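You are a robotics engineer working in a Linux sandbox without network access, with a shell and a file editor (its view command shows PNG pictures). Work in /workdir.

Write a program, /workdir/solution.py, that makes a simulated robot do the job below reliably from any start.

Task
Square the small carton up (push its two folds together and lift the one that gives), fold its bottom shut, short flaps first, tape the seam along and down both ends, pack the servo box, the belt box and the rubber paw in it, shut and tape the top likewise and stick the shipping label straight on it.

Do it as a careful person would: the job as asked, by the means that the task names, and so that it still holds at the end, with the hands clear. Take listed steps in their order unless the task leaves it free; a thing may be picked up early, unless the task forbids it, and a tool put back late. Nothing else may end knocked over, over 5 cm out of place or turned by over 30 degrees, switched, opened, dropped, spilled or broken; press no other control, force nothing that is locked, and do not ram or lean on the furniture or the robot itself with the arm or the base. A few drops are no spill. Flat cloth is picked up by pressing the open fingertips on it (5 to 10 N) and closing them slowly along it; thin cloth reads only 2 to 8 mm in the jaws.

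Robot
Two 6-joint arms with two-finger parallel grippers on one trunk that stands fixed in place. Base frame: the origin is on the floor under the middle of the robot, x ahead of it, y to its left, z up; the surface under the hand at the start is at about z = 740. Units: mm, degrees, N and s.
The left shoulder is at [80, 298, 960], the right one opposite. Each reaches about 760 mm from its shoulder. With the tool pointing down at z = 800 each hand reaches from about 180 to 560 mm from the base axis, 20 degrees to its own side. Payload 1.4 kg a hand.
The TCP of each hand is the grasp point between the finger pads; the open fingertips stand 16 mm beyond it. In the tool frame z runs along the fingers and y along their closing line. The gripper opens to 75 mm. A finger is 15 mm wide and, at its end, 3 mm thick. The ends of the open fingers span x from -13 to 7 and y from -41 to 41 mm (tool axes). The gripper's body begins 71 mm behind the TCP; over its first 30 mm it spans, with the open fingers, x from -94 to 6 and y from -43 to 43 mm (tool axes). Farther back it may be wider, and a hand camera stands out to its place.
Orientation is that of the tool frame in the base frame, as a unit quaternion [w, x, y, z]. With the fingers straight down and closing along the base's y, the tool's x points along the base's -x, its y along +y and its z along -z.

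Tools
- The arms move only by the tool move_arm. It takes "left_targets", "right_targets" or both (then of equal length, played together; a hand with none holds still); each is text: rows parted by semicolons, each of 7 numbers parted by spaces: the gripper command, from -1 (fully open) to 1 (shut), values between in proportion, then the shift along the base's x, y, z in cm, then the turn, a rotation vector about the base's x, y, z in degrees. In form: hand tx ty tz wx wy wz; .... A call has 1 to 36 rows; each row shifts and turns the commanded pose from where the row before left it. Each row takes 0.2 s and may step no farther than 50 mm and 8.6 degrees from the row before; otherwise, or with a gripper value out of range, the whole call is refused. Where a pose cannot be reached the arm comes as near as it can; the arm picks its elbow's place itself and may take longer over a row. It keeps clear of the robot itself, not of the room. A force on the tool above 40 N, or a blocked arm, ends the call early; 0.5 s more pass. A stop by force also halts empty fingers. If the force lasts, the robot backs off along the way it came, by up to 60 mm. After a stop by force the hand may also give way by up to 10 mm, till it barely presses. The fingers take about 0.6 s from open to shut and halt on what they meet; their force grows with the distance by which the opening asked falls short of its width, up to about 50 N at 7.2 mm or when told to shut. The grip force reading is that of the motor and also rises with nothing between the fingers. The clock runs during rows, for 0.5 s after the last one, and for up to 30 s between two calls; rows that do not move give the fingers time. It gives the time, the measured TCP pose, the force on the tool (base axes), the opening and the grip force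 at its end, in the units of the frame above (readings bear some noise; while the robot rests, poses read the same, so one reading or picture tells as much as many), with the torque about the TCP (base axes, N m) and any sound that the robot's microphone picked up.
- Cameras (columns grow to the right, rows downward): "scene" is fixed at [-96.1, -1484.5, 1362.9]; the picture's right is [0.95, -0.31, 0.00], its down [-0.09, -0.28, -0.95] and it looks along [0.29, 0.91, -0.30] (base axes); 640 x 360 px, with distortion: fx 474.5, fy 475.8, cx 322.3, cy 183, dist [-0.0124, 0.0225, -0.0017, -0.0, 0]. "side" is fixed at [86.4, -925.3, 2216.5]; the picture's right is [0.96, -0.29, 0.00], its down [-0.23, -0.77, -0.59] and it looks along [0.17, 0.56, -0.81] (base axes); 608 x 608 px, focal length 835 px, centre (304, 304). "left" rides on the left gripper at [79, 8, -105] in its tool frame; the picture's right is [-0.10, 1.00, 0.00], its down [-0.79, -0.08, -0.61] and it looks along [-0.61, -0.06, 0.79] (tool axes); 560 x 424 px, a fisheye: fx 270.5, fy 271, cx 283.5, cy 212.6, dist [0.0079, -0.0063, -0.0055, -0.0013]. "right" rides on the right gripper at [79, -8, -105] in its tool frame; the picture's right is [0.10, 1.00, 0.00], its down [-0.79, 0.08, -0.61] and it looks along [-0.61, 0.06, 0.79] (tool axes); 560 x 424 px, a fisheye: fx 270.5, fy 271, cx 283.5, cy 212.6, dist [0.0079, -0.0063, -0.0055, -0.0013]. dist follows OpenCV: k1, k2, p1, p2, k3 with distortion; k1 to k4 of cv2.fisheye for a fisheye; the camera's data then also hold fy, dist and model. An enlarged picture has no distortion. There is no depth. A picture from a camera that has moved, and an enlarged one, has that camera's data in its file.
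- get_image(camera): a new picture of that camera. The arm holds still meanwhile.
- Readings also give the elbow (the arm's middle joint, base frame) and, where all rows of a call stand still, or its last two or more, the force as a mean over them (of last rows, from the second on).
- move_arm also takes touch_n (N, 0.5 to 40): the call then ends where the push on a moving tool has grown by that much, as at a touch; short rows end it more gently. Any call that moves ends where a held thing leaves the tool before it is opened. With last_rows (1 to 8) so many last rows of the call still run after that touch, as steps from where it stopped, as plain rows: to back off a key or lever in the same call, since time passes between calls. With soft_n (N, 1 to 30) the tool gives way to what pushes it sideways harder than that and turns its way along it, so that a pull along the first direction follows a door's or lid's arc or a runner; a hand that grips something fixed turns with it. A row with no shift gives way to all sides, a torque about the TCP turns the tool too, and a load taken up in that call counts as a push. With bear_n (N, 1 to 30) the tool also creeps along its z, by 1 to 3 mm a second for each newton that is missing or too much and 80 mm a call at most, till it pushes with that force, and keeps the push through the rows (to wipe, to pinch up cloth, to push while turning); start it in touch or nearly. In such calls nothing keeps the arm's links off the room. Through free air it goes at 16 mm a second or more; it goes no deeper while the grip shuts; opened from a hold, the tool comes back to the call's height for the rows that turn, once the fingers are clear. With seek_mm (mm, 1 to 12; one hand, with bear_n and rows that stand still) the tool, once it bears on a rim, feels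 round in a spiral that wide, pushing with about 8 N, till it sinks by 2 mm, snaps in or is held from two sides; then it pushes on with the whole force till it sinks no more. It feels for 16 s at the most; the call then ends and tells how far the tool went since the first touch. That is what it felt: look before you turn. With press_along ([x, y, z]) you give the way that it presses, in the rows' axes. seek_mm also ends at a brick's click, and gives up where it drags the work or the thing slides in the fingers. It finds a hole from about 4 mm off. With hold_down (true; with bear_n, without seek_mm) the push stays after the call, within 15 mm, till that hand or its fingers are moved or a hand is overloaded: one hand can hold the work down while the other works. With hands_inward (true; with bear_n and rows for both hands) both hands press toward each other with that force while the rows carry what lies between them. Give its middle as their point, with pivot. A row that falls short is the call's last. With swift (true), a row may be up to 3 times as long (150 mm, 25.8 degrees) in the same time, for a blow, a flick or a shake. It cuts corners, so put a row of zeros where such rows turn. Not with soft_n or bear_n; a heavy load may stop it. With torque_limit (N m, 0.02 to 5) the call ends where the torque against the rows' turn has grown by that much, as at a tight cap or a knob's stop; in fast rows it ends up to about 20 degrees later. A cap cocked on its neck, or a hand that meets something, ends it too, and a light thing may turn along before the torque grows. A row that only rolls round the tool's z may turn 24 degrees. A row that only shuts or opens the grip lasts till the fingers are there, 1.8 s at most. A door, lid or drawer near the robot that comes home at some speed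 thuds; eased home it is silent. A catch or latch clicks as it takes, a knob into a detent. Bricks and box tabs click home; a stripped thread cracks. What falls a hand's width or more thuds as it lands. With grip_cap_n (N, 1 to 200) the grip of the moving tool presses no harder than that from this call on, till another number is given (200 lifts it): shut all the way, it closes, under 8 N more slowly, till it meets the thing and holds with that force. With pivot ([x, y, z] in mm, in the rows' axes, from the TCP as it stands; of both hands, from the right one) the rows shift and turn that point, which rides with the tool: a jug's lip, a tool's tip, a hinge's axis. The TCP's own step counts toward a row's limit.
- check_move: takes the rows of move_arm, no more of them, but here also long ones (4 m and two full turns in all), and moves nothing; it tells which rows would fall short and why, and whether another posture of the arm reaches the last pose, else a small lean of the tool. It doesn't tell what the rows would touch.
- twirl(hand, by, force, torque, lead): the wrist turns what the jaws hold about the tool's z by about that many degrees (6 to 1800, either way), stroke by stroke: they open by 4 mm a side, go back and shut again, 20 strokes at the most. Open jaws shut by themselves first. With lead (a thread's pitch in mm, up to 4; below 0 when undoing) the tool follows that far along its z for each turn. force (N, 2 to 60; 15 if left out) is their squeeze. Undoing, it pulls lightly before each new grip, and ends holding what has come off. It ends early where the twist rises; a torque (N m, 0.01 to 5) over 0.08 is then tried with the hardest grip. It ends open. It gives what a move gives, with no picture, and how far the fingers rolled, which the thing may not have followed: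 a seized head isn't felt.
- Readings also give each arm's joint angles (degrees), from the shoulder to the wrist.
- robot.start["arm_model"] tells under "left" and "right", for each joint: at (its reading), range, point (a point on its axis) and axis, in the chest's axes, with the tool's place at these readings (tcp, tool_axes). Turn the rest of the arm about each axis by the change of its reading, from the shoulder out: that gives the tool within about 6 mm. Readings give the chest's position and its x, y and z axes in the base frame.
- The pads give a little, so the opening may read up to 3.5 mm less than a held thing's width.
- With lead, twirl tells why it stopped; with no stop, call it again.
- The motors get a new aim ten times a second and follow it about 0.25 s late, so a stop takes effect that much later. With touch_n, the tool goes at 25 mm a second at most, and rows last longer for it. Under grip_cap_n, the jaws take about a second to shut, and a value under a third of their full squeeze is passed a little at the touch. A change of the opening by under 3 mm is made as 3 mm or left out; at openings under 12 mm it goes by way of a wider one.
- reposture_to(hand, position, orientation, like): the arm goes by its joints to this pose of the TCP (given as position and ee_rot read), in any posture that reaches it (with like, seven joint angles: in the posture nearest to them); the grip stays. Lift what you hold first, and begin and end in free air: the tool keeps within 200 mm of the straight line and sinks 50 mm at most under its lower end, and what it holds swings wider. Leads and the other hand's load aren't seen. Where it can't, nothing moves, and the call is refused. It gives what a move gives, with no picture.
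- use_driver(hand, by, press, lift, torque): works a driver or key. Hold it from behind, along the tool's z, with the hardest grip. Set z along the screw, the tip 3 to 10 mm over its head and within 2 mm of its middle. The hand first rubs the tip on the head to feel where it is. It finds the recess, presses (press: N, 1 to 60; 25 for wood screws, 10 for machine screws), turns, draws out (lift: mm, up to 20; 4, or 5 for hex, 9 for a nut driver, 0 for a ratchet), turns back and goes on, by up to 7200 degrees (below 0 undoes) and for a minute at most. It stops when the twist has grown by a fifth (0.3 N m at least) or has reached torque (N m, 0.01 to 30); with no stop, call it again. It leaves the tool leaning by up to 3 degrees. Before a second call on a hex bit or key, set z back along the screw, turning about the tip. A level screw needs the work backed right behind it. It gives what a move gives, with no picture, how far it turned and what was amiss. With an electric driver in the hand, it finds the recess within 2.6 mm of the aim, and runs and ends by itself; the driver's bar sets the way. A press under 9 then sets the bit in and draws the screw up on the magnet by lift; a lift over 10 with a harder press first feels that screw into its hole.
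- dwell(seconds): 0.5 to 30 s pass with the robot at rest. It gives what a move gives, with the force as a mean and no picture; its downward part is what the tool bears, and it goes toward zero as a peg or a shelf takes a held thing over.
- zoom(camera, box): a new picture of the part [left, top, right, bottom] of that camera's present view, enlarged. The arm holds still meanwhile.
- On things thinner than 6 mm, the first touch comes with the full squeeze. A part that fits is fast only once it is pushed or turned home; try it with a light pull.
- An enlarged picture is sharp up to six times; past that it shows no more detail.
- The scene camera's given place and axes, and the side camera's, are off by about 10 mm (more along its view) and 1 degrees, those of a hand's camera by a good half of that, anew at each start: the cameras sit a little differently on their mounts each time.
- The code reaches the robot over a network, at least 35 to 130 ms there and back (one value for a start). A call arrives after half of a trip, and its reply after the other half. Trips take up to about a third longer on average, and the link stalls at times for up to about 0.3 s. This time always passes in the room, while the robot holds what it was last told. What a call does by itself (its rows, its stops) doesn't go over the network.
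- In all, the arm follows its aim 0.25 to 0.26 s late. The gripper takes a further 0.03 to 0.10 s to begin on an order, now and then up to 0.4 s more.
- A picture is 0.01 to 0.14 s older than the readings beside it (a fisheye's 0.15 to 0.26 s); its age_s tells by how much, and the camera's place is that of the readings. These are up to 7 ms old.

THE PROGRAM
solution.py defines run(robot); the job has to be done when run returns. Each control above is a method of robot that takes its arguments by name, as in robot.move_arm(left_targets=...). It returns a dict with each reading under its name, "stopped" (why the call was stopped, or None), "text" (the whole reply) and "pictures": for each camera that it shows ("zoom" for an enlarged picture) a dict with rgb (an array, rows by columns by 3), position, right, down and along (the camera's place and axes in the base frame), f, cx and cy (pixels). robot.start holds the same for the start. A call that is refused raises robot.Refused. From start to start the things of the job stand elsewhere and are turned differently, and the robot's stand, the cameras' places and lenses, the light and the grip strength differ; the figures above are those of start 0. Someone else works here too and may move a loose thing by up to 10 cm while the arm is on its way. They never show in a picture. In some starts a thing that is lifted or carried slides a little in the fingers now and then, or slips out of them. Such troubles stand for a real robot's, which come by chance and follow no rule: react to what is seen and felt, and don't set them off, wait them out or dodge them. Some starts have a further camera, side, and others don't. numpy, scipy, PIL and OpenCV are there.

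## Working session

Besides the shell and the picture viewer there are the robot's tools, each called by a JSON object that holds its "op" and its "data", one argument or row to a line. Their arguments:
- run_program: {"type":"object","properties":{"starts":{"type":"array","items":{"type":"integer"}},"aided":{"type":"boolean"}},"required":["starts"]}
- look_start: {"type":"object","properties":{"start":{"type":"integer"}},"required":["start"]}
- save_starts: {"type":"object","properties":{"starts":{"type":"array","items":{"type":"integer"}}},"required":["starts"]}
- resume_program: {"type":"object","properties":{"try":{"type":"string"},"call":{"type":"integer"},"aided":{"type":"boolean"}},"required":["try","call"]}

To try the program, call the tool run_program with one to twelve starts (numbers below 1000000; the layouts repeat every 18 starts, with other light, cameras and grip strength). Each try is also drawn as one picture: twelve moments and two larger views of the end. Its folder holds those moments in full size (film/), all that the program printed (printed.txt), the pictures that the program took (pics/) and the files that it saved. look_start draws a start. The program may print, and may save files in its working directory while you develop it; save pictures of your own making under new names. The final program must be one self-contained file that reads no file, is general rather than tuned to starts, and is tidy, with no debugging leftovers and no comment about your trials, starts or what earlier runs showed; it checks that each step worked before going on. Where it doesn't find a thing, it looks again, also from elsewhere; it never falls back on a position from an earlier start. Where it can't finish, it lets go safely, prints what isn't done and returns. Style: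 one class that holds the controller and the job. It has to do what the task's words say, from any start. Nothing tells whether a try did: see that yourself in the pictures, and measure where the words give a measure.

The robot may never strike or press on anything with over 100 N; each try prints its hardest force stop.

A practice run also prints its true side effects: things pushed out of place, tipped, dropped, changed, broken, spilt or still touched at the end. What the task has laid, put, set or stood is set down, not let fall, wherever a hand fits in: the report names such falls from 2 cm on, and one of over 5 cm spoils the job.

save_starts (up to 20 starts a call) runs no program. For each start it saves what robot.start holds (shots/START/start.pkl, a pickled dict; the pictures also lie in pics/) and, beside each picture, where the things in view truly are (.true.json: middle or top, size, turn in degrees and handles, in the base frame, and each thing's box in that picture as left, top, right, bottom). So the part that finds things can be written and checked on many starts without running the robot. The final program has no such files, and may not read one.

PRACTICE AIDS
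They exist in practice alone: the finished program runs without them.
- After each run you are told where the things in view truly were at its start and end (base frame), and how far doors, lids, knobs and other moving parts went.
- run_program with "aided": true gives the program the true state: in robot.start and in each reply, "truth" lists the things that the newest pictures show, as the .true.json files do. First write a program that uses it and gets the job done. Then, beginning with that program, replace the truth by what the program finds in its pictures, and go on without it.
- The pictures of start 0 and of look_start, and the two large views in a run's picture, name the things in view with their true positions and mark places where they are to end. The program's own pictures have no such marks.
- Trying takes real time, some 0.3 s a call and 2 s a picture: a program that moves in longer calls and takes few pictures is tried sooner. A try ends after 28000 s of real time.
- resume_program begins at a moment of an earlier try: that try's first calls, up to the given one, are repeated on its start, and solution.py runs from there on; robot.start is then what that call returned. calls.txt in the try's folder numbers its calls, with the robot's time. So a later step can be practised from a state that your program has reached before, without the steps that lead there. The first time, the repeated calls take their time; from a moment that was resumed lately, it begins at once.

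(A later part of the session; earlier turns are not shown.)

```bash
cd /workdir && cat src/d_arm.py
```

```text
class Packer:
    """The controller of both arms, what it sees, and the job."""

    def __init__(self, robot):
        self.robot = robot
        self.reading = robot.start
        self.random = np.random.default_rng(0)
        self.errors = {hand: np.zeros(12) for hand in HANDS}    # of six joint readings, camera place and camera turn
        self.mount = {}    # each hand camera's pose on its tool, as told
        self.wood = {}    # the table's tint in each hand camera
        self.order = {hand: self.read_pose(hand) for hand in HANDS}    # the commanded poses, in the robot's own terms
        self.lag = {hand: np.zeros(6) for hand in HANDS}    # what has to be added to an aim for the hand to get there
        self.opening = {hand: OPEN for hand in HANDS}
        self.load = {hand: () for hand in HANDS}    # spheres that cover what a hand holds
        self.busy = {hand: False for hand in HANDS}    # whether a hand presses on something or holds it
        self.heard = ''
        self.floor = TABLE + 130    # free travel stays above this height
        self.edge_room = self.free_room = None    # maps of the distance to the table's edge and to the things on it
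        self.leaflet = self.gun = None
        self.carton = self.last_seen = None    # the carton as it should now be, and as it was last seen
        self.sealed = False    # whether the end that is worked on was seen to be fully taped
        self.bench = self.dock = None    # where the carton is folded and taped, and where it is packed
        self.park = self.gun_home = None    # where the gun lies ready, and where it belongs
        self.held = {}    # the width of what a hand carries, and how to lay that down should the job break off
        self.slant = 0    # how far the fingers that hold the label point aside of its length
        self.sights = {}    # where the small things were last seen

    # ------------------------------------------------------------------------------------------------ the arms

    def read_pose(self, hand):
        w, x, y, z = self.reading[f'{hand}_ee_rot']
        return Pose(vec(*self.reading[f'{hand}_position']), Rotation.from_quat([x, y, z, w]).as_matrix())

    def width(self, hand):
        return self.reading[f'{hand}_width']

    def true_pose(self, hand, read):
        return shifted(hand, read, lambda *arm: self.errors[hand][:6] + droop(*arm))

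    def as_read(self, hand, true):
        return shifted(hand, true, lambda *arm: -self.errors[hand][:6] - droop(*arm))

    def pose(self, hand):
        return self.true_pose(hand, self.read_pose(hand))

    def joints(self, hand):
        return inverse(hand, self.order[hand])[0]

    def command(self, hand, aim):
        """The pose to order for an aim. Where the arm falls short, the tool leans outward, or the joints stop at their ends."""
        def order(lean):
            R = spin(np.cross(aim.p - SHOULDER[hand], Z), lean) @ turned(self.lag[hand][3:]) @ aim.R
            pose = Pose(aim.p + self.lag[hand][:3] - R @ aim.tip, R)
            return pose if inverse(hand, pose)[1] < -12 else self.as_read(hand, loaded(hand, pose, aim.p, aim.force, aim.moment))
        for pose in map(order, range(0, 41, 2)):
            if inverse(hand, pose)[1] > 2:
                return pose
        q, margin = inverse(hand, order(0))
        if margin < -10:
            raise RuntimeError(f'the {hand} hand cannot reach {aim.p.round()}')
        return forward(hand, np.clip(q, *(JOINT_RANGE + (3, -3)).T))[0]

    def play(self, paths, step=35, swing=7, rest=0, **options):
        """Move hands together through lists of commanded poses, in rows of at most `step` mm and `swing` degrees."""
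        rows = []
        for leg in zip(*[zip([self.order[hand], *path], path) for hand, path in paths.items()]):
            moves = np.array([np.r_[end.p - start.p, rotvec(end.R @ start.R.T)] for start, end in leg])
            count = 1 + int(max(norm(moves[:, :3]).max() / step, norm(moves[:, 3:]).max() / swing))
            rows += [moves / count] * count
        rows += [np.zeros((len(paths), 6))] * rest
        self.heard = ''
        for first in range(0, len(rows), 36):
            self.run_rows(list(paths), np.array(rows[first:first + 36]), options)

    def run_rows(self, hands, rows, options):
        """Make one call with rows of shifts and turns for each hand, and keep track of the commanded poses."""
        targets = {f'{hand}_targets': rows_text(self.opening[hand], rows[:, i]) for i, hand in enumerate(hands)}
        self.reading = self.robot.move_arm(**targets, **options)
        self.heard += str(self.reading.get('heard') or '')
        trouble = self.reading['stopped']
        short = re.search(r'(left|right) hand out of reach.*?row (\d+).*?by ([\d.]+) mm and ([\d.]+)', self.reading['text'])
        if short and not trouble:
            trouble, rows = short[0], rows[:int(short[2])]
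            last = rows[-1, hands.index(short[1])]
            rows[-1] *= max(1 - (float(short[3]) + 5 * float(short[4])) / (norm(last[:3]) + 5 * norm(last[3:]) + 1e-6), 0)
        for row in rows:
            for hand, move in zip(hands, row):
                self.order[hand] = Pose(self.order[hand].p + move[:3], turned(move[3:]) @ self.order[hand].R)
        if self.reading['stopped']:
            self.order = {hand: self.read_pose(hand) for hand in HANDS}
        for hand, (width, _) in list(self.held.items()):
            if self.width(hand) < width - 8 or f'({hand} hand): the held thing left' in str(trouble):
                self.carries(hand, ())
                trouble = f'the {hand} hand has lost what it held'
        if trouble:
            raise RuntimeError(f'a move ended early: {trouble}')

    def carries(self, hand, spheres, put_back=None):
        """Note the spheres that cover what a hand now holds, if anything, and how to lay it down."""
        self.load[hand] = spheres
        self.held.pop(hand, None)
        if put_back:
            self.held[hand] = self.width(hand), put_back

    def drive(self, step=12, swing=5, gain=0.5, turn_gain=0.0, **aims):
        """Move hands in straight lines to an aim or through a list of aims, and learn how far they lag behind."""
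        aims = {hand: aim if isinstance(aim, list) else [aim] for hand, aim in aims.items()}
        self.play({hand: [self.command(hand, aim) for aim in path] for hand, path in aims.items()}, step, swing)
        misses = {}
        for hand, path in aims.items():
            aim, pose = path[-1], self.pose(hand)
            self.busy[hand] = aim.force.any() or len(self.load[hand]) > 0
            misses[hand] = aim.p - at(pose, *aim.tip)
            self.lag[hand] = self.lag[hand] + np.r_[gain * (misses[hand] - aim.gives * (misses[hand] @ aim.gives)),
                                                    turn_gain * rotvec(aim.R @ pose.R.T)]
            self.lag[hand] = np.clip(self.lag[hand], -vec(25, 25, 25, 8, 8, 8), vec(25, 25, 25, 8, 8, 8))
        return misses

    def settle(self, within=2.0, step=15, turn_gain=0.0, **aims):
        """Drive to aims in free air, and again until the hands are there."""
        for _ in range(4):
            if max(map(norm, self.drive(step, gain=0.8, turn_gain=turn_gain, **aims).values())) < within:
                return

    def grip(self, hand, opening, **options):
        self.opening[hand] = opening
        self.play({hand: [self.order[hand]]}, **options)
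        return self.width(hand)

    def wait(self, seconds):
        self.reading = self.robot.dwell(seconds=seconds)

    def room(self, hand, q):
        """How much room postures have, beyond a margin, to the table's things, the robot, the leaflet and the carton."""
        centres, radii = self.spheres(hand, q)
        other, other_radii = self.spheres(OTHER[hand], inverse(OTHER[hand], self.read_pose(OTHER[hand]))[0])
        apart = (cdist(centres.reshape(-1, 3), other) - other_radii).min(-1).reshape(centres.shape[:-1])
        from_base = norm(centres[..., :-17, :2] - SHOULDER[hand][:2]) - radii[:-17]
        boxes = TRUNK + [box for box in (self.leaflet, self.carton and carton_box(self.carton)) if box]
        return stack((centres[..., 2] - radii).min(-1) - self.floor, (apart - radii).min(-1) - 45, from_base.min(-1) - 90,
                     *[box_gap(box, centres, radii) - 25 for box in boxes])

    def spheres(self, hand, q):
        return arm_spheres(hand, q + self.errors[hand][:6], self.opening[hand], self.load[hand])

    def route(self, hand, goal):
        """Joint angles along a short free way to the posture `goal`, or None. Near its ends it may have less room."""
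        start = self.joints(hand)
        lever = vec(6, 6, 5, 3, 3, 2)
        noise = self.random.normal(size=(400, 2, 6)) * np.linspace(0.3, 1.6, 400)[:, None, None] * (12, 12, 14, 18, 14, 14)
        vias = np.array([0.8 * start + 0.2 * goal, 0.2 * start + 0.8 * goal]) + noise - vec(0, 8, 3, -6, 0, 0)
        vias[::3] = (start + goal) / 2 + 1.5 * noise[::3, :1] - vec(0, 10, 3, -6, 0, 0)
        ways = [np.vstack([start, via, goal]) for via in np.clip(vias, JOINT_RANGE[:, 0] + 6, JOINT_RANGE[:, 1] - 6)]
        ways.sort(key=lambda corners: norm(np.diff(corners, axis=0) * lever).sum())
        for corners in [np.array([start, goal])] + ways:
            marks = np.r_[0, np.cumsum(norm(np.diff(corners, axis=0) * lever) + 1e-6)]
            gone = np.linspace(0, marks[-1], int(marks[-1] / 20) + 2)
            q = stack(*[np.interp(gone, marks, angles) for angles in corners.T])
            room = self.room(hand, q)
            least = np.minimum(room[0] + 0.1 * gone[:, None], room[-1] + 0.1 * gone[::-1, None])
            if (room > np.minimum(least, 0) - 3).all() and np.allclose(inverse(hand, forward(hand, q)[0])[0], q):
                return q
        return None

    def travel(self, **goals):
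        """Bring hands through free air, one after the other, to aims or to joint angles. An idle hand makes way."""
        idle = {hand for hand in HANDS if not self.busy[hand]}
        for hand, goal in goals.items():
            idle.discard(hand)
            self.lag[hand] = np.zeros(6)
            q = inverse(hand, self.command(hand, goal))[0] if isinstance(goal, Aim) else goal
            may_yield = idle and q is not HOME
            path = None if may_yield and self.room(hand, q)[1] < 0 else self.route(hand, q)
            if path is None and may_yield:
                self.travel(**{OTHER[hand]: HOME})
                path = self.route(hand, q)
            if path is None:
                raise RuntimeError(f'the {hand} hand finds no free way')
            self.follow(hand, path)

    def follow(self, hand, path):
        self.lag[hand] = np.zeros(6)
        self.play({hand: [Pose(p, R) for p, R in zip(*forward(hand, path[1:])[0])]}, rest=2)

    # --------------------------------------------------------------------------------------------- the cameras

    def camera_pose(self, view):
        tool, errors, mount = self.true_pose(view.hand, view.tool), self.errors[view.hand], self.mount[view.hand]
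        return Pose(at(tool, *mount.p + errors[6:9]), tool.R @ turned(errors[9:]) @ mount.R)

    def picture(self, hand, show_load=False):
        """A view from a hand's camera, with the mask of the pixels that the robot does not cover."""
        shot = self.robot.get_image(camera=hand)['pictures'][hand]
        tool = self.read_pose(hand)
        self.mount.setdefault(hand, Pose(local(tool, shot['position']), tool.R.T @ axes(shot['along'], shot['right'])))
        view = SimpleNamespace(hand=hand, rgb=shot['rgb'], tint=tint_of(shot['rgb']), tool=tool, edges={},
                               dist=shot['dist'], focal=vec(shot['f'], shot['fy']), centre=vec(shot['cx'], shot['cy']))
        view.p, view.R = self.camera_pose(view)
        view.clear = cv2.circle(np.zeros(view.rgb.shape[:2], np.uint8), view.centre.astype(int), 272, 255, -1)
        for arm in HANDS:
            centres, radii = arm_spheres(arm, inverse(arm, self.pose(arm))[0], self.width(arm),
                                         () if show_load else self.load[arm])
            for centre, radius in zip(local(view, centres), radii):
                if centre[2] > 0.3 * norm(centre) > 0.4 * radius:
                    cv2.circle(view.clear, pixels(view, centre).astype(int),
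                               int(view.focal[0] * np.arcsin(radius / norm(centre))) + 8, 0, -1)
        return view

    def face(self, hand, target, bearing, elevation=55, distance=380):
        """Turn a hand's camera on a point from about the given bearing, elevation and distance, as the arm can manage."""
        if self.pose(hand).p[2] > self.floor:
            self.opening[hand] = SHUT
        stray = self.random.normal(size=(3000, 3)) * np.linspace(0.3, 2, 3000)[:, None]
        eyes = target + (distance + 30 * stray[:, :1]) * mix(heading(bearing + 15 * stray[:, 1]), Z,
                                                            np.minimum(elevation + 8 * stray[:, 2], 88))
        R = axes(target - eyes, heading(self.random.uniform(0, 360, 3000))) @ axes(GAZE, X).T
        q, margin = inverse(hand, Pose(eyes - R @ CAMERA, R))
        cost = dot(stray, stray) + norm(q - self.joints(hand)) / 40
        for batch in np.array_split(np.argsort(np.where(margin > 8, cost, np.inf))[:1500], 10):
            goals = q[batch][(margin[batch] > 8) & (self.room(hand, q[batch]).min(-1) > 5)]
            for path in (self.route(hand, goal) for goal in goals[:2]):
                if path is not None:
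                    return self.follow(hand, path)
        raise RuntimeError(f'the {hand} camera finds no place to look from')

    def look(self, hand, *where):
        self.face(hand, *where)
        return self.picture(hand)

    def calibrate(self, views):
        """Adjust views, features and the arms' errors until they agree. Returns the well-placed features."""
        tracks = feature_tracks(views)
        count, size = len(tracks), 6 * len(views)
        view_of, uv = map(np.array, zip(*[sight for track in tracks for sight in track]))
        point_of = np.repeat(np.arange(count), [len(track) for track in tracks])
        rays = np.array([bearings(views[i], pixel) for i, pixel in zip(view_of, uv)])
        lens = views[0]
        for turn, scale in enumerate([15] * 3 + [6] * 3 + [2.5] * 3 + [1] * 9):
            eyes, R = np.array([view.p for view in views])[view_of], np.array([view.R for view in views])[view_of]
            if turn in (0, 3, 6, 9):
                points, good = triangulate(eyes, (R @ rays[..., None])[..., 0], point_of, count)
            seen = points[point_of] - eyes
            inside = (seen[:, None] @ R)[:, 0]
            error = pixels(lens, inside) - pixels(lens, rays)
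            by_point = stack(*[pixels(lens, inside + 1e-3 * e) - pixels(lens, inside) for e in (X, Y, Z)]) \
                @ R.transpose(0, 2, 1) * 1e3
            by_view = np.concatenate([-by_point, np.cross(by_point, seen[:, None])], -1)
            weight = (good[point_of] / (1 + dot(error, error) / scale ** 2) / max(0.4, scale / 3) ** 2)[:, None, None]
            point_t, view_t = weight * by_point.transpose(0, 2, 1), weight * by_view.transpose(0, 2, 1)
            firmness = sum_by(point_of, point_t @ by_point, count) * (1 + 1e-4 * np.eye(3)) + 1e-7 * np.eye(3)
            point_pull = sum_by(point_of, point_t @ error[..., None], count)[..., 0]
            if turn == 12:
                bare = cv2.erode(np.float32(norm(self.table_tints(views)[..., 1:]) < 0.06), np.ones((3, 3)))
                sure = good & (np.linalg.inv(firmness)[:, 2, 2] < 6) & (on_map(bare, points) > 0.5)
                sure &= np.abs(points[:, 2] - TABLE) < 25
                on_top = sure & (np.abs(points[:, 2] - np.median(points[sure, 2])) < 6)
            if turn >= 12:
                firmness[on_top, 2, 2] += 0.25
                point_pull[on_top, 2] += 0.25 * (points[on_top, 2] - TABLE)
            spread = np.linalg.inv(firmness)
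            link = np.zeros((count, len(views), 6, 3))
            link[point_of, view_of] = view_t @ by_point
            link = link.reshape(count, size, 3)
            matrix, pull = self.arm_terms(views)
            matrix[:size, :size] += block_diag(*sum_by(view_of, view_t @ by_view, len(views))) \
                - np.tensordot(link @ spread, link, ((0, 2), (0, 2)))
            pull[:size] += sum_by(view_of, view_t @ error[..., None], len(views)).ravel() \
                - (link @ spread @ point_pull[..., None]).sum(0)[:, 0]
            change = -np.linalg.solve(matrix, pull)
            points = points - (spread @ (point_pull + change[:size] @ link)[..., None])[..., 0]
            for view, step in zip(views, change[:size].reshape(-1, 6)):
                view.p, view.R = view.p + step[:3], turned(np.degrees(step[3:])) @ view.R
            for hand, step in zip(HANDS, change[size:].reshape(2, 12)):
                self.errors[hand] = self.errors[hand] + step
        if (np.bincount(view_of, good[point_of] & (norm(error) < 1), len(views)) > 20).mean() < 0.6:
            raise RuntimeError('the survey shows too little to calibrate the arms')
        return points[good & (np.trace(spread, axis1=1, axis2=2) < 9)]

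    def arm_terms(self, views):
        """Normal equations that tie each view to its arm, and keep the arms' errors small."""
        size = 6 * len(views)
        prior = np.tile(np.repeat([1.5, 1.5, 5, 0.35], 3) ** -2.0, 2)
        slack = np.repeat([0.6, np.radians(0.09)], 3) ** -2.0
        matrix = np.diag(np.r_[np.zeros(size), prior])
        pull = np.r_[np.zeros(size), prior * np.concatenate([self.errors[hand] for hand in HANDS])]
        for i, view in enumerate(views):
            expected = self.camera_pose(view)
            tool, places, directions = forward(view.hand, inverse(view.hand, view.tool)[0])
            by_joints = np.radians(np.vstack([np.cross(directions, expected.p - places).T, directions.T]))
            slope = np.zeros((6, size + 24))
            slope[:, 6 * i:6 * i + 6] = np.eye(6)
            first = size + 12 * HANDS.index(view.hand)
            slope[:, first:first + 12] = -np.hstack([by_joints, block_diag(tool.R, np.radians(tool.R))])
            matrix += slope.T * slack @ slope
            pull += slope.T * slack @ np.r_[view.p - expected.p, np.radians(rotvec(view.R @ expected.R.T))]
        return matrix, pull
```

```bash
cd /workdir && sed -n 1,380p src/f_job.py
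```

```text
    # ------------------------------------------------------------------------------------- the survey and the plan

    def survey(self):
        """Calibrate the arms, map the table, find the carton and the gun, and choose where to work."""
        self.opening = {hand: SHUT for hand in HANDS}
        self.travel(left=HOME, right=HOME)
        views = []
        for hand in HANDS:
            for q in SURVEY_JOINTS:
                self.travel(**{hand: q})
                views.append(self.picture(hand))
            self.travel(**{hand: HOME})
        self.take_stock(views, self.calibrate(views))
        self.see_gun()
        self.see_carton()

    def take_stock(self, views, points):
        tints = self.table_tints(views)
        self.leaflet = self.find_leaflet(points)
        self.gun = self.gun_guesses(views, 0)[0]
        self.map_table(tints)
        card = looks_card(tints).astype(np.float32) * (self.free_room > 0) * (self.edge_room > 0)
        sheet = grid(np.linspace(-175, 175, 15), np.linspace(-114, 114, 11), 0)
        x, y, yaw = self.climb(lambda places: on_map(card, spread_over(places, sheet)).mean(-1),
                               vec(450, -120, -90), [70, 110, 60], 15, first=3000)
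        views = sorted(views, key=lambda view: unit(view.p - vec(x, y, TABLE)) @ view.R[:, 2])[:6]
        fits = [self.fine_fit(views, carton_shape(FLAT), np.r_[x, y, yaw + half_turn, FLAT.wall, FLAT.flaps],
                              [8, 8, 3] + [0] * 5) for half_turn in (0, 180)]
        x, y, yaw = max(fits, key=lambda fit: fit[1])[0][:3]
        self.carton = FLAT._replace(x=x, y=y, yaw=wrap(yaw + 80) - 80)
        self.floor = TABLE + 90
        places = grid(np.arange(405, 475, 5), np.arange(-120, -30, 5))
        shortfall = np.maximum(175 - on_map(self.free_room, places), 0) + np.maximum(135 - on_map(self.edge_room, places), 0)
        self.bench = places[np.argmin(4 * shortfall + norm(places - (425, -70)))]
        places = grid(np.arange(370, 475, 5), np.arange(-120, -30, 5))
        shortfall = np.maximum(148 - on_map(self.free_room, places), 0) + np.maximum(90 - on_map(self.edge_room, places), 0)
        self.dock = places[np.argmin(4 * shortfall + norm(places - (385, -50)))]

    def sheet_room(self, places):
        """How much room the flat carton has at rows of x, y and yaw, before it meets a thing or tips off the table."""
        return np.minimum(on_map(self.free_room, spread_over(places, SHEET_RIM)).min(-1), on_map(self.edge_room, places) - 105)

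    def sheet_cost(self, places):
        """How badly rows of x, y and yaw suit the flat carton for being squared up."""
        ledge, fold, tube = np.moveaxis(spread_over(places, vec([-70, -122, 0], [-185, -60, 0], [-75, 0, 0])), -2, 0)
        return norm(tube[..., :2] - self.bench - (0, 30)) + 3 * np.abs(places[..., 2] + 78) \
            + 6 * np.maximum(22 - self.sheet_room(places), 0) + 6 * np.maximum(20 - on_map(self.edge_room, ledge), 0) \
            + 2 * np.maximum(70 - on_map(self.free_room, fold), 0) + 2 * np.maximum(295 - ledge[..., 0], 0)

    def sheet_way(self):
        """Rows of x, y and yaw along which the flat carton can slide to where it is squared up."""
        places = grid(self.bench[0] + np.arange(-20, 70, 5), self.bench[1] + np.arange(-110, 20, 5), np.arange(-90, -69, 2))
        start, goal = vec(*self.carton[:3]), places[self.sheet_cost(places).argmin()]
        shares = grid(np.linspace(0, 1, 5), np.arange(-80, 81, 10), np.arange(-80, 81, 10))
        vias = start + shares[:, :1] * (goal - start) + stack(shares[:, 1], shares[:, 2], 0)
        gone = np.linspace(0, 1, 13)[1:, None]
        ways = np.concatenate([start + gone * (vias - start)[:, None], vias[:, None] + gone * (goal - vias)[:, None]], 1)
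        length = norm((vias - start) * (1, 1, 3)) + norm((goal - vias) * (1, 1, 3))
        return ways[np.argmin(length + 3 * np.maximum(18 - self.sheet_room(ways), 0).sum(-1) + norm(shares[:, 1:]) / 10)]

    def parking_place(self):
        """Where the gun can lie clear of the work, turned so that the hand can take it with the grip for taping."""
        places = grid(np.arange(320, 480, 10), np.arange(-600, -400, 10), np.arange(10, 70, 5))
        spheres = spread_over(places, GUN_SPHERES[:, :3] * (1, 1, 0))
        swept = spread_over(self.sheet_way()[::-4], SHEET_RIM).reshape(-1, 3)
        from_sheet = (cdist(spheres.reshape(-1, 3), swept).min(-1).reshape(len(places), -1) - GUN_SPHERES[:, 3]).min(-1)
        from_things = (on_map(self.free_room, spheres) - GUN_SPHERES[:, 3]).min(-1)
        margins = [(from_sheet - 50) / 30, (from_things - 15) / 20, (on_map(self.edge_room, spheres[:, 3]) - 45) / 20]
        for held in (TAPE_GRIP, CARRY_GRIPS[0]):
            for grip in np.moveaxis(spread_over(places, local(held, ZERO) + vec(ZERO, 110 * Z)), 1, 0):
                margins.append((inverse('right', Pose(grip, spin(Z, places[:, 2]) @ held.R.T))[1] - 4) / 6)
        return np.r_[places[np.argmax(np.min(margins, 0) + 0.02 * np.minimum(margins, 3).sum(0))], 0]

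    # ----------------------------------------------------------------------------------------------- going on safely

    def withdraw(self, *hands, back=35, up=45):
        """Draw hands back along their fingers, and then up."""
        poses = {hand: self.pose(hand) for hand in hands}
        self.lag.update({hand: np.zeros(6) for hand in hands})
        self.drive(15, gain=0, **{hand: [Aim(at(pose, 0, 0, 16 - back) + height * Z, pose.R) for height in (8, up)]
                                  for hand, pose in poses.items()})

    def release(self, hand):
        self.carries(hand, ())
        self.busy[hand], self.opening[hand] = False, min(self.width(hand) + 16, OPEN)
        self.play({hand: [self.read_pose(hand)]}, rest=1, grip_cap_n=200)
        if self.room(hand, self.joints(hand))[[0, -1]].min() < 0:
            self.withdraw(hand, up=70)

    def let_go(self):
        """After trouble: free the hands. What one of them carries is laid down, or else kept in it."""
        for hand in sorted(HANDS, key=lambda hand: hand in self.held):
            for _ in range(3):
                try:
                    self.held[hand][1]() if hand in self.held else self.release(hand)
                    break
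                except (RuntimeError, self.robot.Refused) as trouble:
                    print(f'while letting go: {trouble}')

    def attempt(self, action):
        """Tell whether an action goes through. If it does not, free the hands."""
        try:
            action()
        except (RuntimeError, self.robot.Refused) as trouble:
            print(f'Trouble: {trouble}.')
            self.let_go()
            return False
        return True

    def insist(self, done, act, look=None, tries=3):
        """Act and look again until the work is done."""
        for _ in range(tries):
            if done():
                return
            self.attempt(act)
            if self.held:
                raise RuntimeError('a hand cannot lay down what it holds')
            (look or self.see_carton)()
        if not done():
            raise RuntimeError(f'{tries} tries did not do it')

    # ------------------------------------------------------------------------------------------------ the tape gun

    def gun_aim(self, held, pose, point=GUN_CENTRE, force=ZERO, borne=1.0, gives=ZERO):
        """The aim that holds the gun turned as the pose, with its `point` at the pose's place, and bears its weight."""
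        weight = borne * GUN_WEIGHT * Z
        return Aim(pose.p, pose.R @ held.R.T, at(held, *point), force + weight,
                   np.cross(pose.R @ (GUN_CENTRE - point), weight) / 1000, gives)

    def gun_at(self, held, place, height, borne=1.0):
        frame, grip = gun_frame(*place), local(held, ZERO)
        return self.gun_aim(held, Pose(at(frame, *grip) + height * Z, frame.R), grip, borne=borne)

    def take_gun(self, held, way_back):
        """Grip the gun's handle, after a last look from close by."""
        expected = self.gun
        self.opening['right'] = 62
        self.travel(right=self.gun_at(held, self.gun, 110, 0))
        if not self.fit_gun([self.picture('right')], [self.gun]) or gun_gap(self.gun, expected) > 24:
            raise RuntimeError('the tape gun is no longer where it was')
        self.settle(turn_gain=0.7, right=self.gun_at(held, self.gun, 42, 0))
        self.settle(step=10, right=self.gun_at(held, self.gun, 0, 0))
        if abs(self.grip('right', SHUT) - 22) > 5:
            raise RuntimeError('the tape gun is not in the jaws')
        self.carries('right', np.c_[at(held, *GUN_SPHERES[:, :3].T), GUN_SPHERES[:, 3]],
                     lambda: self.bring_gun_back(held, way_back))

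    def lay_gun(self, held, place):
        """Lower the gun, which is held over its place, till the table bears it, and let go of it."""
        self.drive(7, gain=0, right=[self.gun_at(held, place, 4), self.gun_at(held, place, 0, 0)])
        self.carries('right', ())
        self.gun = place
        self.grip('right', 66)
        self.withdraw('right', back=55, up=60)

    def bring_gun_back(self, held, via):
        """Come down with the gun over a place, and carry it low from there to where it lay."""
        self.travel(right=self.gun_at(held, via, 120))
        self.settle(3, turn_gain=0.7, right=self.gun_at(held, via, 70))
        self.drive(gain=0.7, right=[self.gun_at(held, place, 25) for place in (via, self.gun)])
        self.lay_gun(held, self.gun)

    def push_gun(self, start, direction, press):
        """Move the gun by a level stroke of the fingertips, which meanwhile press down so hard."""
        outward = unit((start - SHOULDER['right']) * (X + Y))
        R = axes(mix(-Z, outward, 30), -outward)
        self.opening['right'] = 30
        self.travel(right=Aim(start + 80 * Z, R))
        self.settle(3, right=Aim(start + 20 * Z, R))
        self.drive(7, gain=0, right=[Aim(start + gone * direction, R, force=press * (0.7 * np.sign(gone) * direction - Z))
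                                     for gone in (0, 10, 50, 95)])
        self.withdraw('right', back=0, up=80)
        self.gun = np.r_[self.gun[:2] + 60 * direction[:2], self.gun[2], 0]

    def shift_gun(self, place):
        """Carry the gun, just clear of the table, toward a place as far as the best grip allows.

        If it has fallen upright it is first tipped on to its side, and if it is out of reach it is drawn nearer.
        """
        def course():
            return np.linspace(self.gun, np.r_[place[:2], self.gun[2] + wrap(place[2] - self.gun[2]), 0], 9)

        def reach(held):
            margins = [[margin_of('right', self.gun_at(held, row, height)) for height in (0, 70)] for row in course()]
            return np.cumprod(np.min(margins, 1) > 3).sum()
        frame, held = gun_frame(*self.gun), max(CARRY_GRIPS, key=reach)
        if self.gun[3]:
            return self.push_gun(at(frame, *HUB + 70 * Z) + 22 * Z, -frame.R[:, 2], 0)
        if reach(held) < 2:
            return self.push_gun(at(frame, *HUB + 24 * Z), unit((HOIST[:3] - frame.p) * (X + Y)), 10)
        self.take_gun(held, self.gun)
        rows, carton = course()[:max(reach(held), 1)], carton_box(self.carton)
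        self.gun_home = self.gun if self.gun_home is None else self.gun_home
        height = 18
        if any(box_gap(carton, at(gun_frame(*row), *GUN_SPHERES[:, :3].T), GUN_SPHERES[:, 3]) < 0 for row in rows[1:]):
            height += 2 * carton.half[2]
            self.travel(left=HOME)
        self.drive(8, gain=0, right=[self.gun_at(held, self.gun, 4), *[self.gun_at(held, row, height) for row in rows]])
        self.lay_gun(held, rows[-1])

    def move_gun(self, place, within):
        self.insist(lambda: gun_gap(self.gun, place) < within, lambda: self.shift_gun(place), self.see_gun, tries=10)

    def park_gun(self):
        self.park = self.parking_place() if self.park is None else self.park
        self.move_gun(self.park, 20)

    def return_gun(self):
        self.move_gun(self.park if self.gun_home is None else self.gun_home, 28)

    # -------------------------------------------------------------------------------------------- the flat carton

    def drag_sheet(self):
        """Slide the flat carton, or turn it by up to 60 degrees, under the fingertips of both hands."""
        start, way_there = vec(*self.carton[:3]), self.sheet_way()
        places = np.vstack([start, way_there[np.abs(way_there[:, 2] - start[2]) < 60][::-2][::-1]])
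        half_way = (start[2] + places[-1, 2]) / 2

        def aim(hand, place, height):
            frame = on_table(place[0], place[1], place[2] - half_way)
            return Aim(at(frame, 0, -SIDE[hand] * 100, height), frame.R @ axes(mix(-Z, X, 25), -X))

        def dragging(hand):
            aims = [aim(hand, place, 8) for place in places]
            pulls = unit(np.diff([step.p for step in aims], axis=0))
            return [step._replace(force=3.6 * pull - 5 * Z, gives=Z) for step, pull in zip(aims, [ZERO, *pulls])]
        self.opening = {hand: OPEN for hand in HANDS}
        self.travel(**{hand: aim(hand, start, 100) for hand in HANDS})
        self.settle(3, turn_gain=0.7, **{hand: aim(hand, start, 26) for hand in HANDS})
        self.drive(7, 3, gain=0.7, **{hand: dragging(hand) for hand in HANDS})
        self.settle(5, 7, **{hand: dragging(hand)[-1] for hand in HANDS})
        self.withdraw(*HANDS, back=0, up=90)
        self.carton = self.carton._replace(x=places[-1, 0], y=places[-1, 1], yaw=places[-1, 2])

    def lay_out(self):
        allowances = iter((35, 35, 45, 60, 80, 110, 150))

        def lies_well():
            return self.sheet_cost(vec(*self.carton[:3])) < self.sheet_cost(self.sheet_way()[-1]) + next(allowances)
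        self.insist(lies_well, self.drag_sheet, tries=6)

    def open_sheet(self, ledge_height):
        """Hold the lower sheet by the strip that the upper one leaves free, push the other fold in and lift it over."""
        carton = self.carton
        front = on_table(*at(carton_frame(carton), -WIDTH / 2 * cosd(carton.wall), 0, 0)[:2], carton.yaw)
        holding, lifting = front.R @ axes(vec(0.24, 0.53, -1), -X), front.R @ axes(mix(-Z, -X, 30), -Y)
        low_finger, low = TIP - 39 * np.sign(lifting[2, 1]) * Y, min(ledge_height - 6, 1)

        def lift(x, z, force=ZERO):
            return Aim(at(front, x, -25, z), lifting, low_finger, front.R @ force)

        def swing(first, last, push):
            radii = {angle: np.interp(angle, (10, 60), (150, 138)) for angle in np.linspace(first, last, 2 + abs(last - first) // 5)}
            self.drive(gain=0, right=[lift(108 + radius * cosd(angle), radius * sind(angle) - 3 * cosd(angle),
                                           vec(-push * max(0, 1 - angle / 60), 0, cosd(angle)))
                                      for angle, radius in radii.items()])

        def expect(wall):
            x, y, _ = at(front, WIDTH / 2 * cosd(wall), 0, 0)
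            self.carton = carton._replace(x=x, y=y, wall=wall)
        self.opening = {'left': SHUT, 'right': OPEN}
        self.travel(left=Aim(at(front, 5, -150, 100), holding), right=lift(280, 100))
        self.settle(1.5, left=Aim(at(front, 5, -140, ledge_height + 3), holding), right=lift(276, 6))
        for y in np.linspace(-136, -113, 7):
            self.drive(gain=0.8, left=Aim(at(front, 5, y, ledge_height), holding, gives=front.R[:, 1]))
        self.drive(4, gain=0, left=Aim(at(front, 5, -113, 3), holding, force=way(front, 0, 1, -8)))
        self.drive(4, gain=0, right=[lift(274, low), lift(258, low, -3 * X)])
        swing(2, 35, 3)
        expect(35)
        if self.fit_carton([self.picture('left')], search=False) > SURE and self.carton.wall > 24:
            swing(35, 155, 2)
            self.wait(3)
            swing(155, 65, 0)
            expect(88)
        else:
            swing(35, 2, 0)
            expect(FLAT.wall)
        self.drive(15, gain=0, left=[Aim(at(front, 5, y, z), holding) for y, z in ((-116, 16), (-140, 45), (-150, 110))],
                   right=[lift(250, z) for z in ((115, 125, 140) if self.carton.wall > 45 else (20, 60, 110))])

    def square_up(self):
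        heights = iter((7, 9.5, 4.5, 7, 2, 11))
        self.insist(lambda: self.carton.wall > 84, lambda: self.open_sheet(next(heights)), tries=6)

    # ----------------------------------------------------------------------------------------- handling the carton

    def clasp(self, course, swing, outcome):
        """Squeeze the carton's end walls between one pad of each hand, and take that line through rows of x, y, z and yaw."""
        def aims(x, y, z, yaw, gap=0, squeeze=0):
            frame, result = Pose(vec(x, y, z), spin(Z, yaw)), {}
            for hand in HANDS:
                inward = way(frame, -SIDE[hand], 0, 0)
                R = frame.R @ spin(X, 10 if hand == 'left' else swing) @ axes(mix(-Z, -SIDE[hand] * X, 32), -Y)
                result[hand] = Aim(frame.p - (LENGTH / 2 + CARD + gap) * inward, R,
                                   TIP - OPEN / 2 * np.sign(R[:, 1] @ inward) * Y, squeeze * (inward + 0.14 * Z),
                                   gives=inward * bool(squeeze))
            return result
        box = carton_box(self.carton)
        above = vec(0, 0, max(55, box.p[2] + box.half[2] + 15 - course[0][2]), 0)
        self.opening = {hand: OPEN for hand in HANDS}
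        self.travel(**aims(*course[0] + above, 20))
        self.drive(gain=0.7, **aims(*course[0], 15))
        self.drive(**aims(*course[0], 6))
        self.drive(5, **aims(*course[0], 0, 5))
        self.carton = outcome
        for row in course[1:]:
            self.drive(**aims(*row, 0, 5))
        self.lag = {hand: lag / 3 for hand, lag in self.lag.items()}
        self.drive(gain=0.7, **aims(*course[-1], 16))
        self.drive(20, gain=0, **aims(*course[-1] + above, 25))

    def shift_carton(self, start, goal):
        """Clasp the carton along the line at x, y, z and yaw, and carry it just clear of the table to x, y and yaw."""
        change = np.insert(goal, 2, start[2]) - start
        self.clasp([start + share * change + (0, 0, lift, 0)
                    for share, lift in ((0, 0), (0, 9), (0.35, 9), (0.7, 9), (1, 9), (1, 0))],
                   30, Carton(*goal, *self.carton[3:]))

    def swing_tube(self):
        """Turn the lying tube on the bench, so that the right hand has room to reach into it."""
        carton = self.carton
        line = at(carton_frame(carton), (WIDTH / 2 - 17) * cosd(carton.wall), 0, WIDTH * sind(carton.wall) - 10)
        self.shift_carton(np.r_[line, carton.yaw], np.r_[self.bench + (-5, 5), -48])

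    def carry(self, lean, course):
        """Pinch the short flap at +x and take the carton through rows of x, y, yaw, roll and lift, to stand at the last."""
        carton, shear = self.carton, spin(Z, self.carton.wall - 90)
        reach = 74 if carton.lying else 62
        point = (LENGTH + CARD) / 2 * X + shear @ vec(-reach * sind(carton.flaps[1]), -22, HINGES[1] + reach)

        def aim(x, y, yaw, roll, lift, back=0, lean=lean):
            height = middle_height(carton) * cosd(roll) + (WIDTH / 2 + CARD) * sind(roll)
            body = Pose(vec(x, y, TABLE + height + lift), spin(Z, yaw) @ spin(X, roll))
            return Aim(at(body, *point), body.R @ shear @ axes(mix(-Z, -Y, lean), -Y), back * Z)
        start = (*carton[:3], 90 * carton.lying)
        self.opening['right'] = 40
        self.travel(right=aim(*start, 70 * carton.lying, 55))
        self.settle(turn_gain=0.7, right=aim(*start, 0, 45))
        self.settle(3, 12, right=aim(*start, 0))
        pinched = 1.2 < self.grip('right', SHUT) < 6
        if pinched:
            start = course[-1][:4]
            self.carton = Carton(*start[:3], *carton[3:5], False, carton.shut)
            self.drive(gain=0, right=[aim(*row) for row in course])
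            self.drive(5, gain=0, right=aim(*start, 1))
        self.grip('right', 30)
        self.drive(15, gain=0, right=aim(*start, 1, 55, min(lean, 5) if pinched else lean))

    def stand_up(self):
        """Roll the lying carton up, so that the end to be worked on is on top."""
        def roll():
            start, goal = vec(*self.carton[:3]), np.r_[self.bench - (8, 12), PACK_YAW if self.carton.shut else -150]
            self.carry(32, [(*start + share * (goal - start), angle, lift)
                            for share, angle, lift in ((0.06, 75, 10), (0.45, 45, 22), (0.75, 20, 22), (1, 0, 16))])
        self.insist(lambda: not self.carton.lying, lambda: self.swing_tube() if self.carton.yaw < -60 else roll(), tries=5)

    def turn_to(self, place, yaw, within):
        """Bring the standing carton to a place and a heading: by a short flap while that stands up, else clasped."""
        def turn():
            start, goal = vec(*self.carton[:3]), np.r_[place, yaw - (self.carton.wall - 90) / 2]
            if self.carton.flaps[1] < 20:
                self.carry(-15, [(*start + share * (goal - start), 0, 10) for share in (0, 0.25, 0.5, 0.75, 1)])
            else:
                self.shift_carton(np.insert(start, 2, TABLE + top_of(self.carton) - 22), goal)

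        def is_there():
            return norm(place - self.carton[:2]) < 3.5 * within and abs(yaw - yaw_of(square_frame(self.carton))) < within
        self.insist(is_there, turn)

    def tip_over(self):
        """Tip the carton on to a long wall, sliding it back on its edge to make room."""
        self.turn_to(self.bench, WORK_YAW - 6, 6)
        frame, height = square_frame(self.carton), top_of(self.carton)
        slides = grid(np.arange(-20, 51, 10), np.arange(-200, -129, 10), 0)
        far_end = grid(np.linspace(-115, 115, 7), (130 + height, 155 + height), 0)
        room = on_map(self.free_room, at(frame, *np.moveaxis(slides[:, None] + far_end, -1, 0))).min(-1)
        off_table = np.maximum(15 - on_map(self.edge_room, at(frame, *(slides + (-60, 77, 0)).T)), 0)
        too_near = np.maximum(240 - at(frame, *(slides + (-113, 8, 0)).T)[:, 0], 0)
        slide = slides[np.argmin(np.maximum(20 - room, 0) + off_table + 3 * too_near + norm(slides + 150 * Y) / 8)]
```

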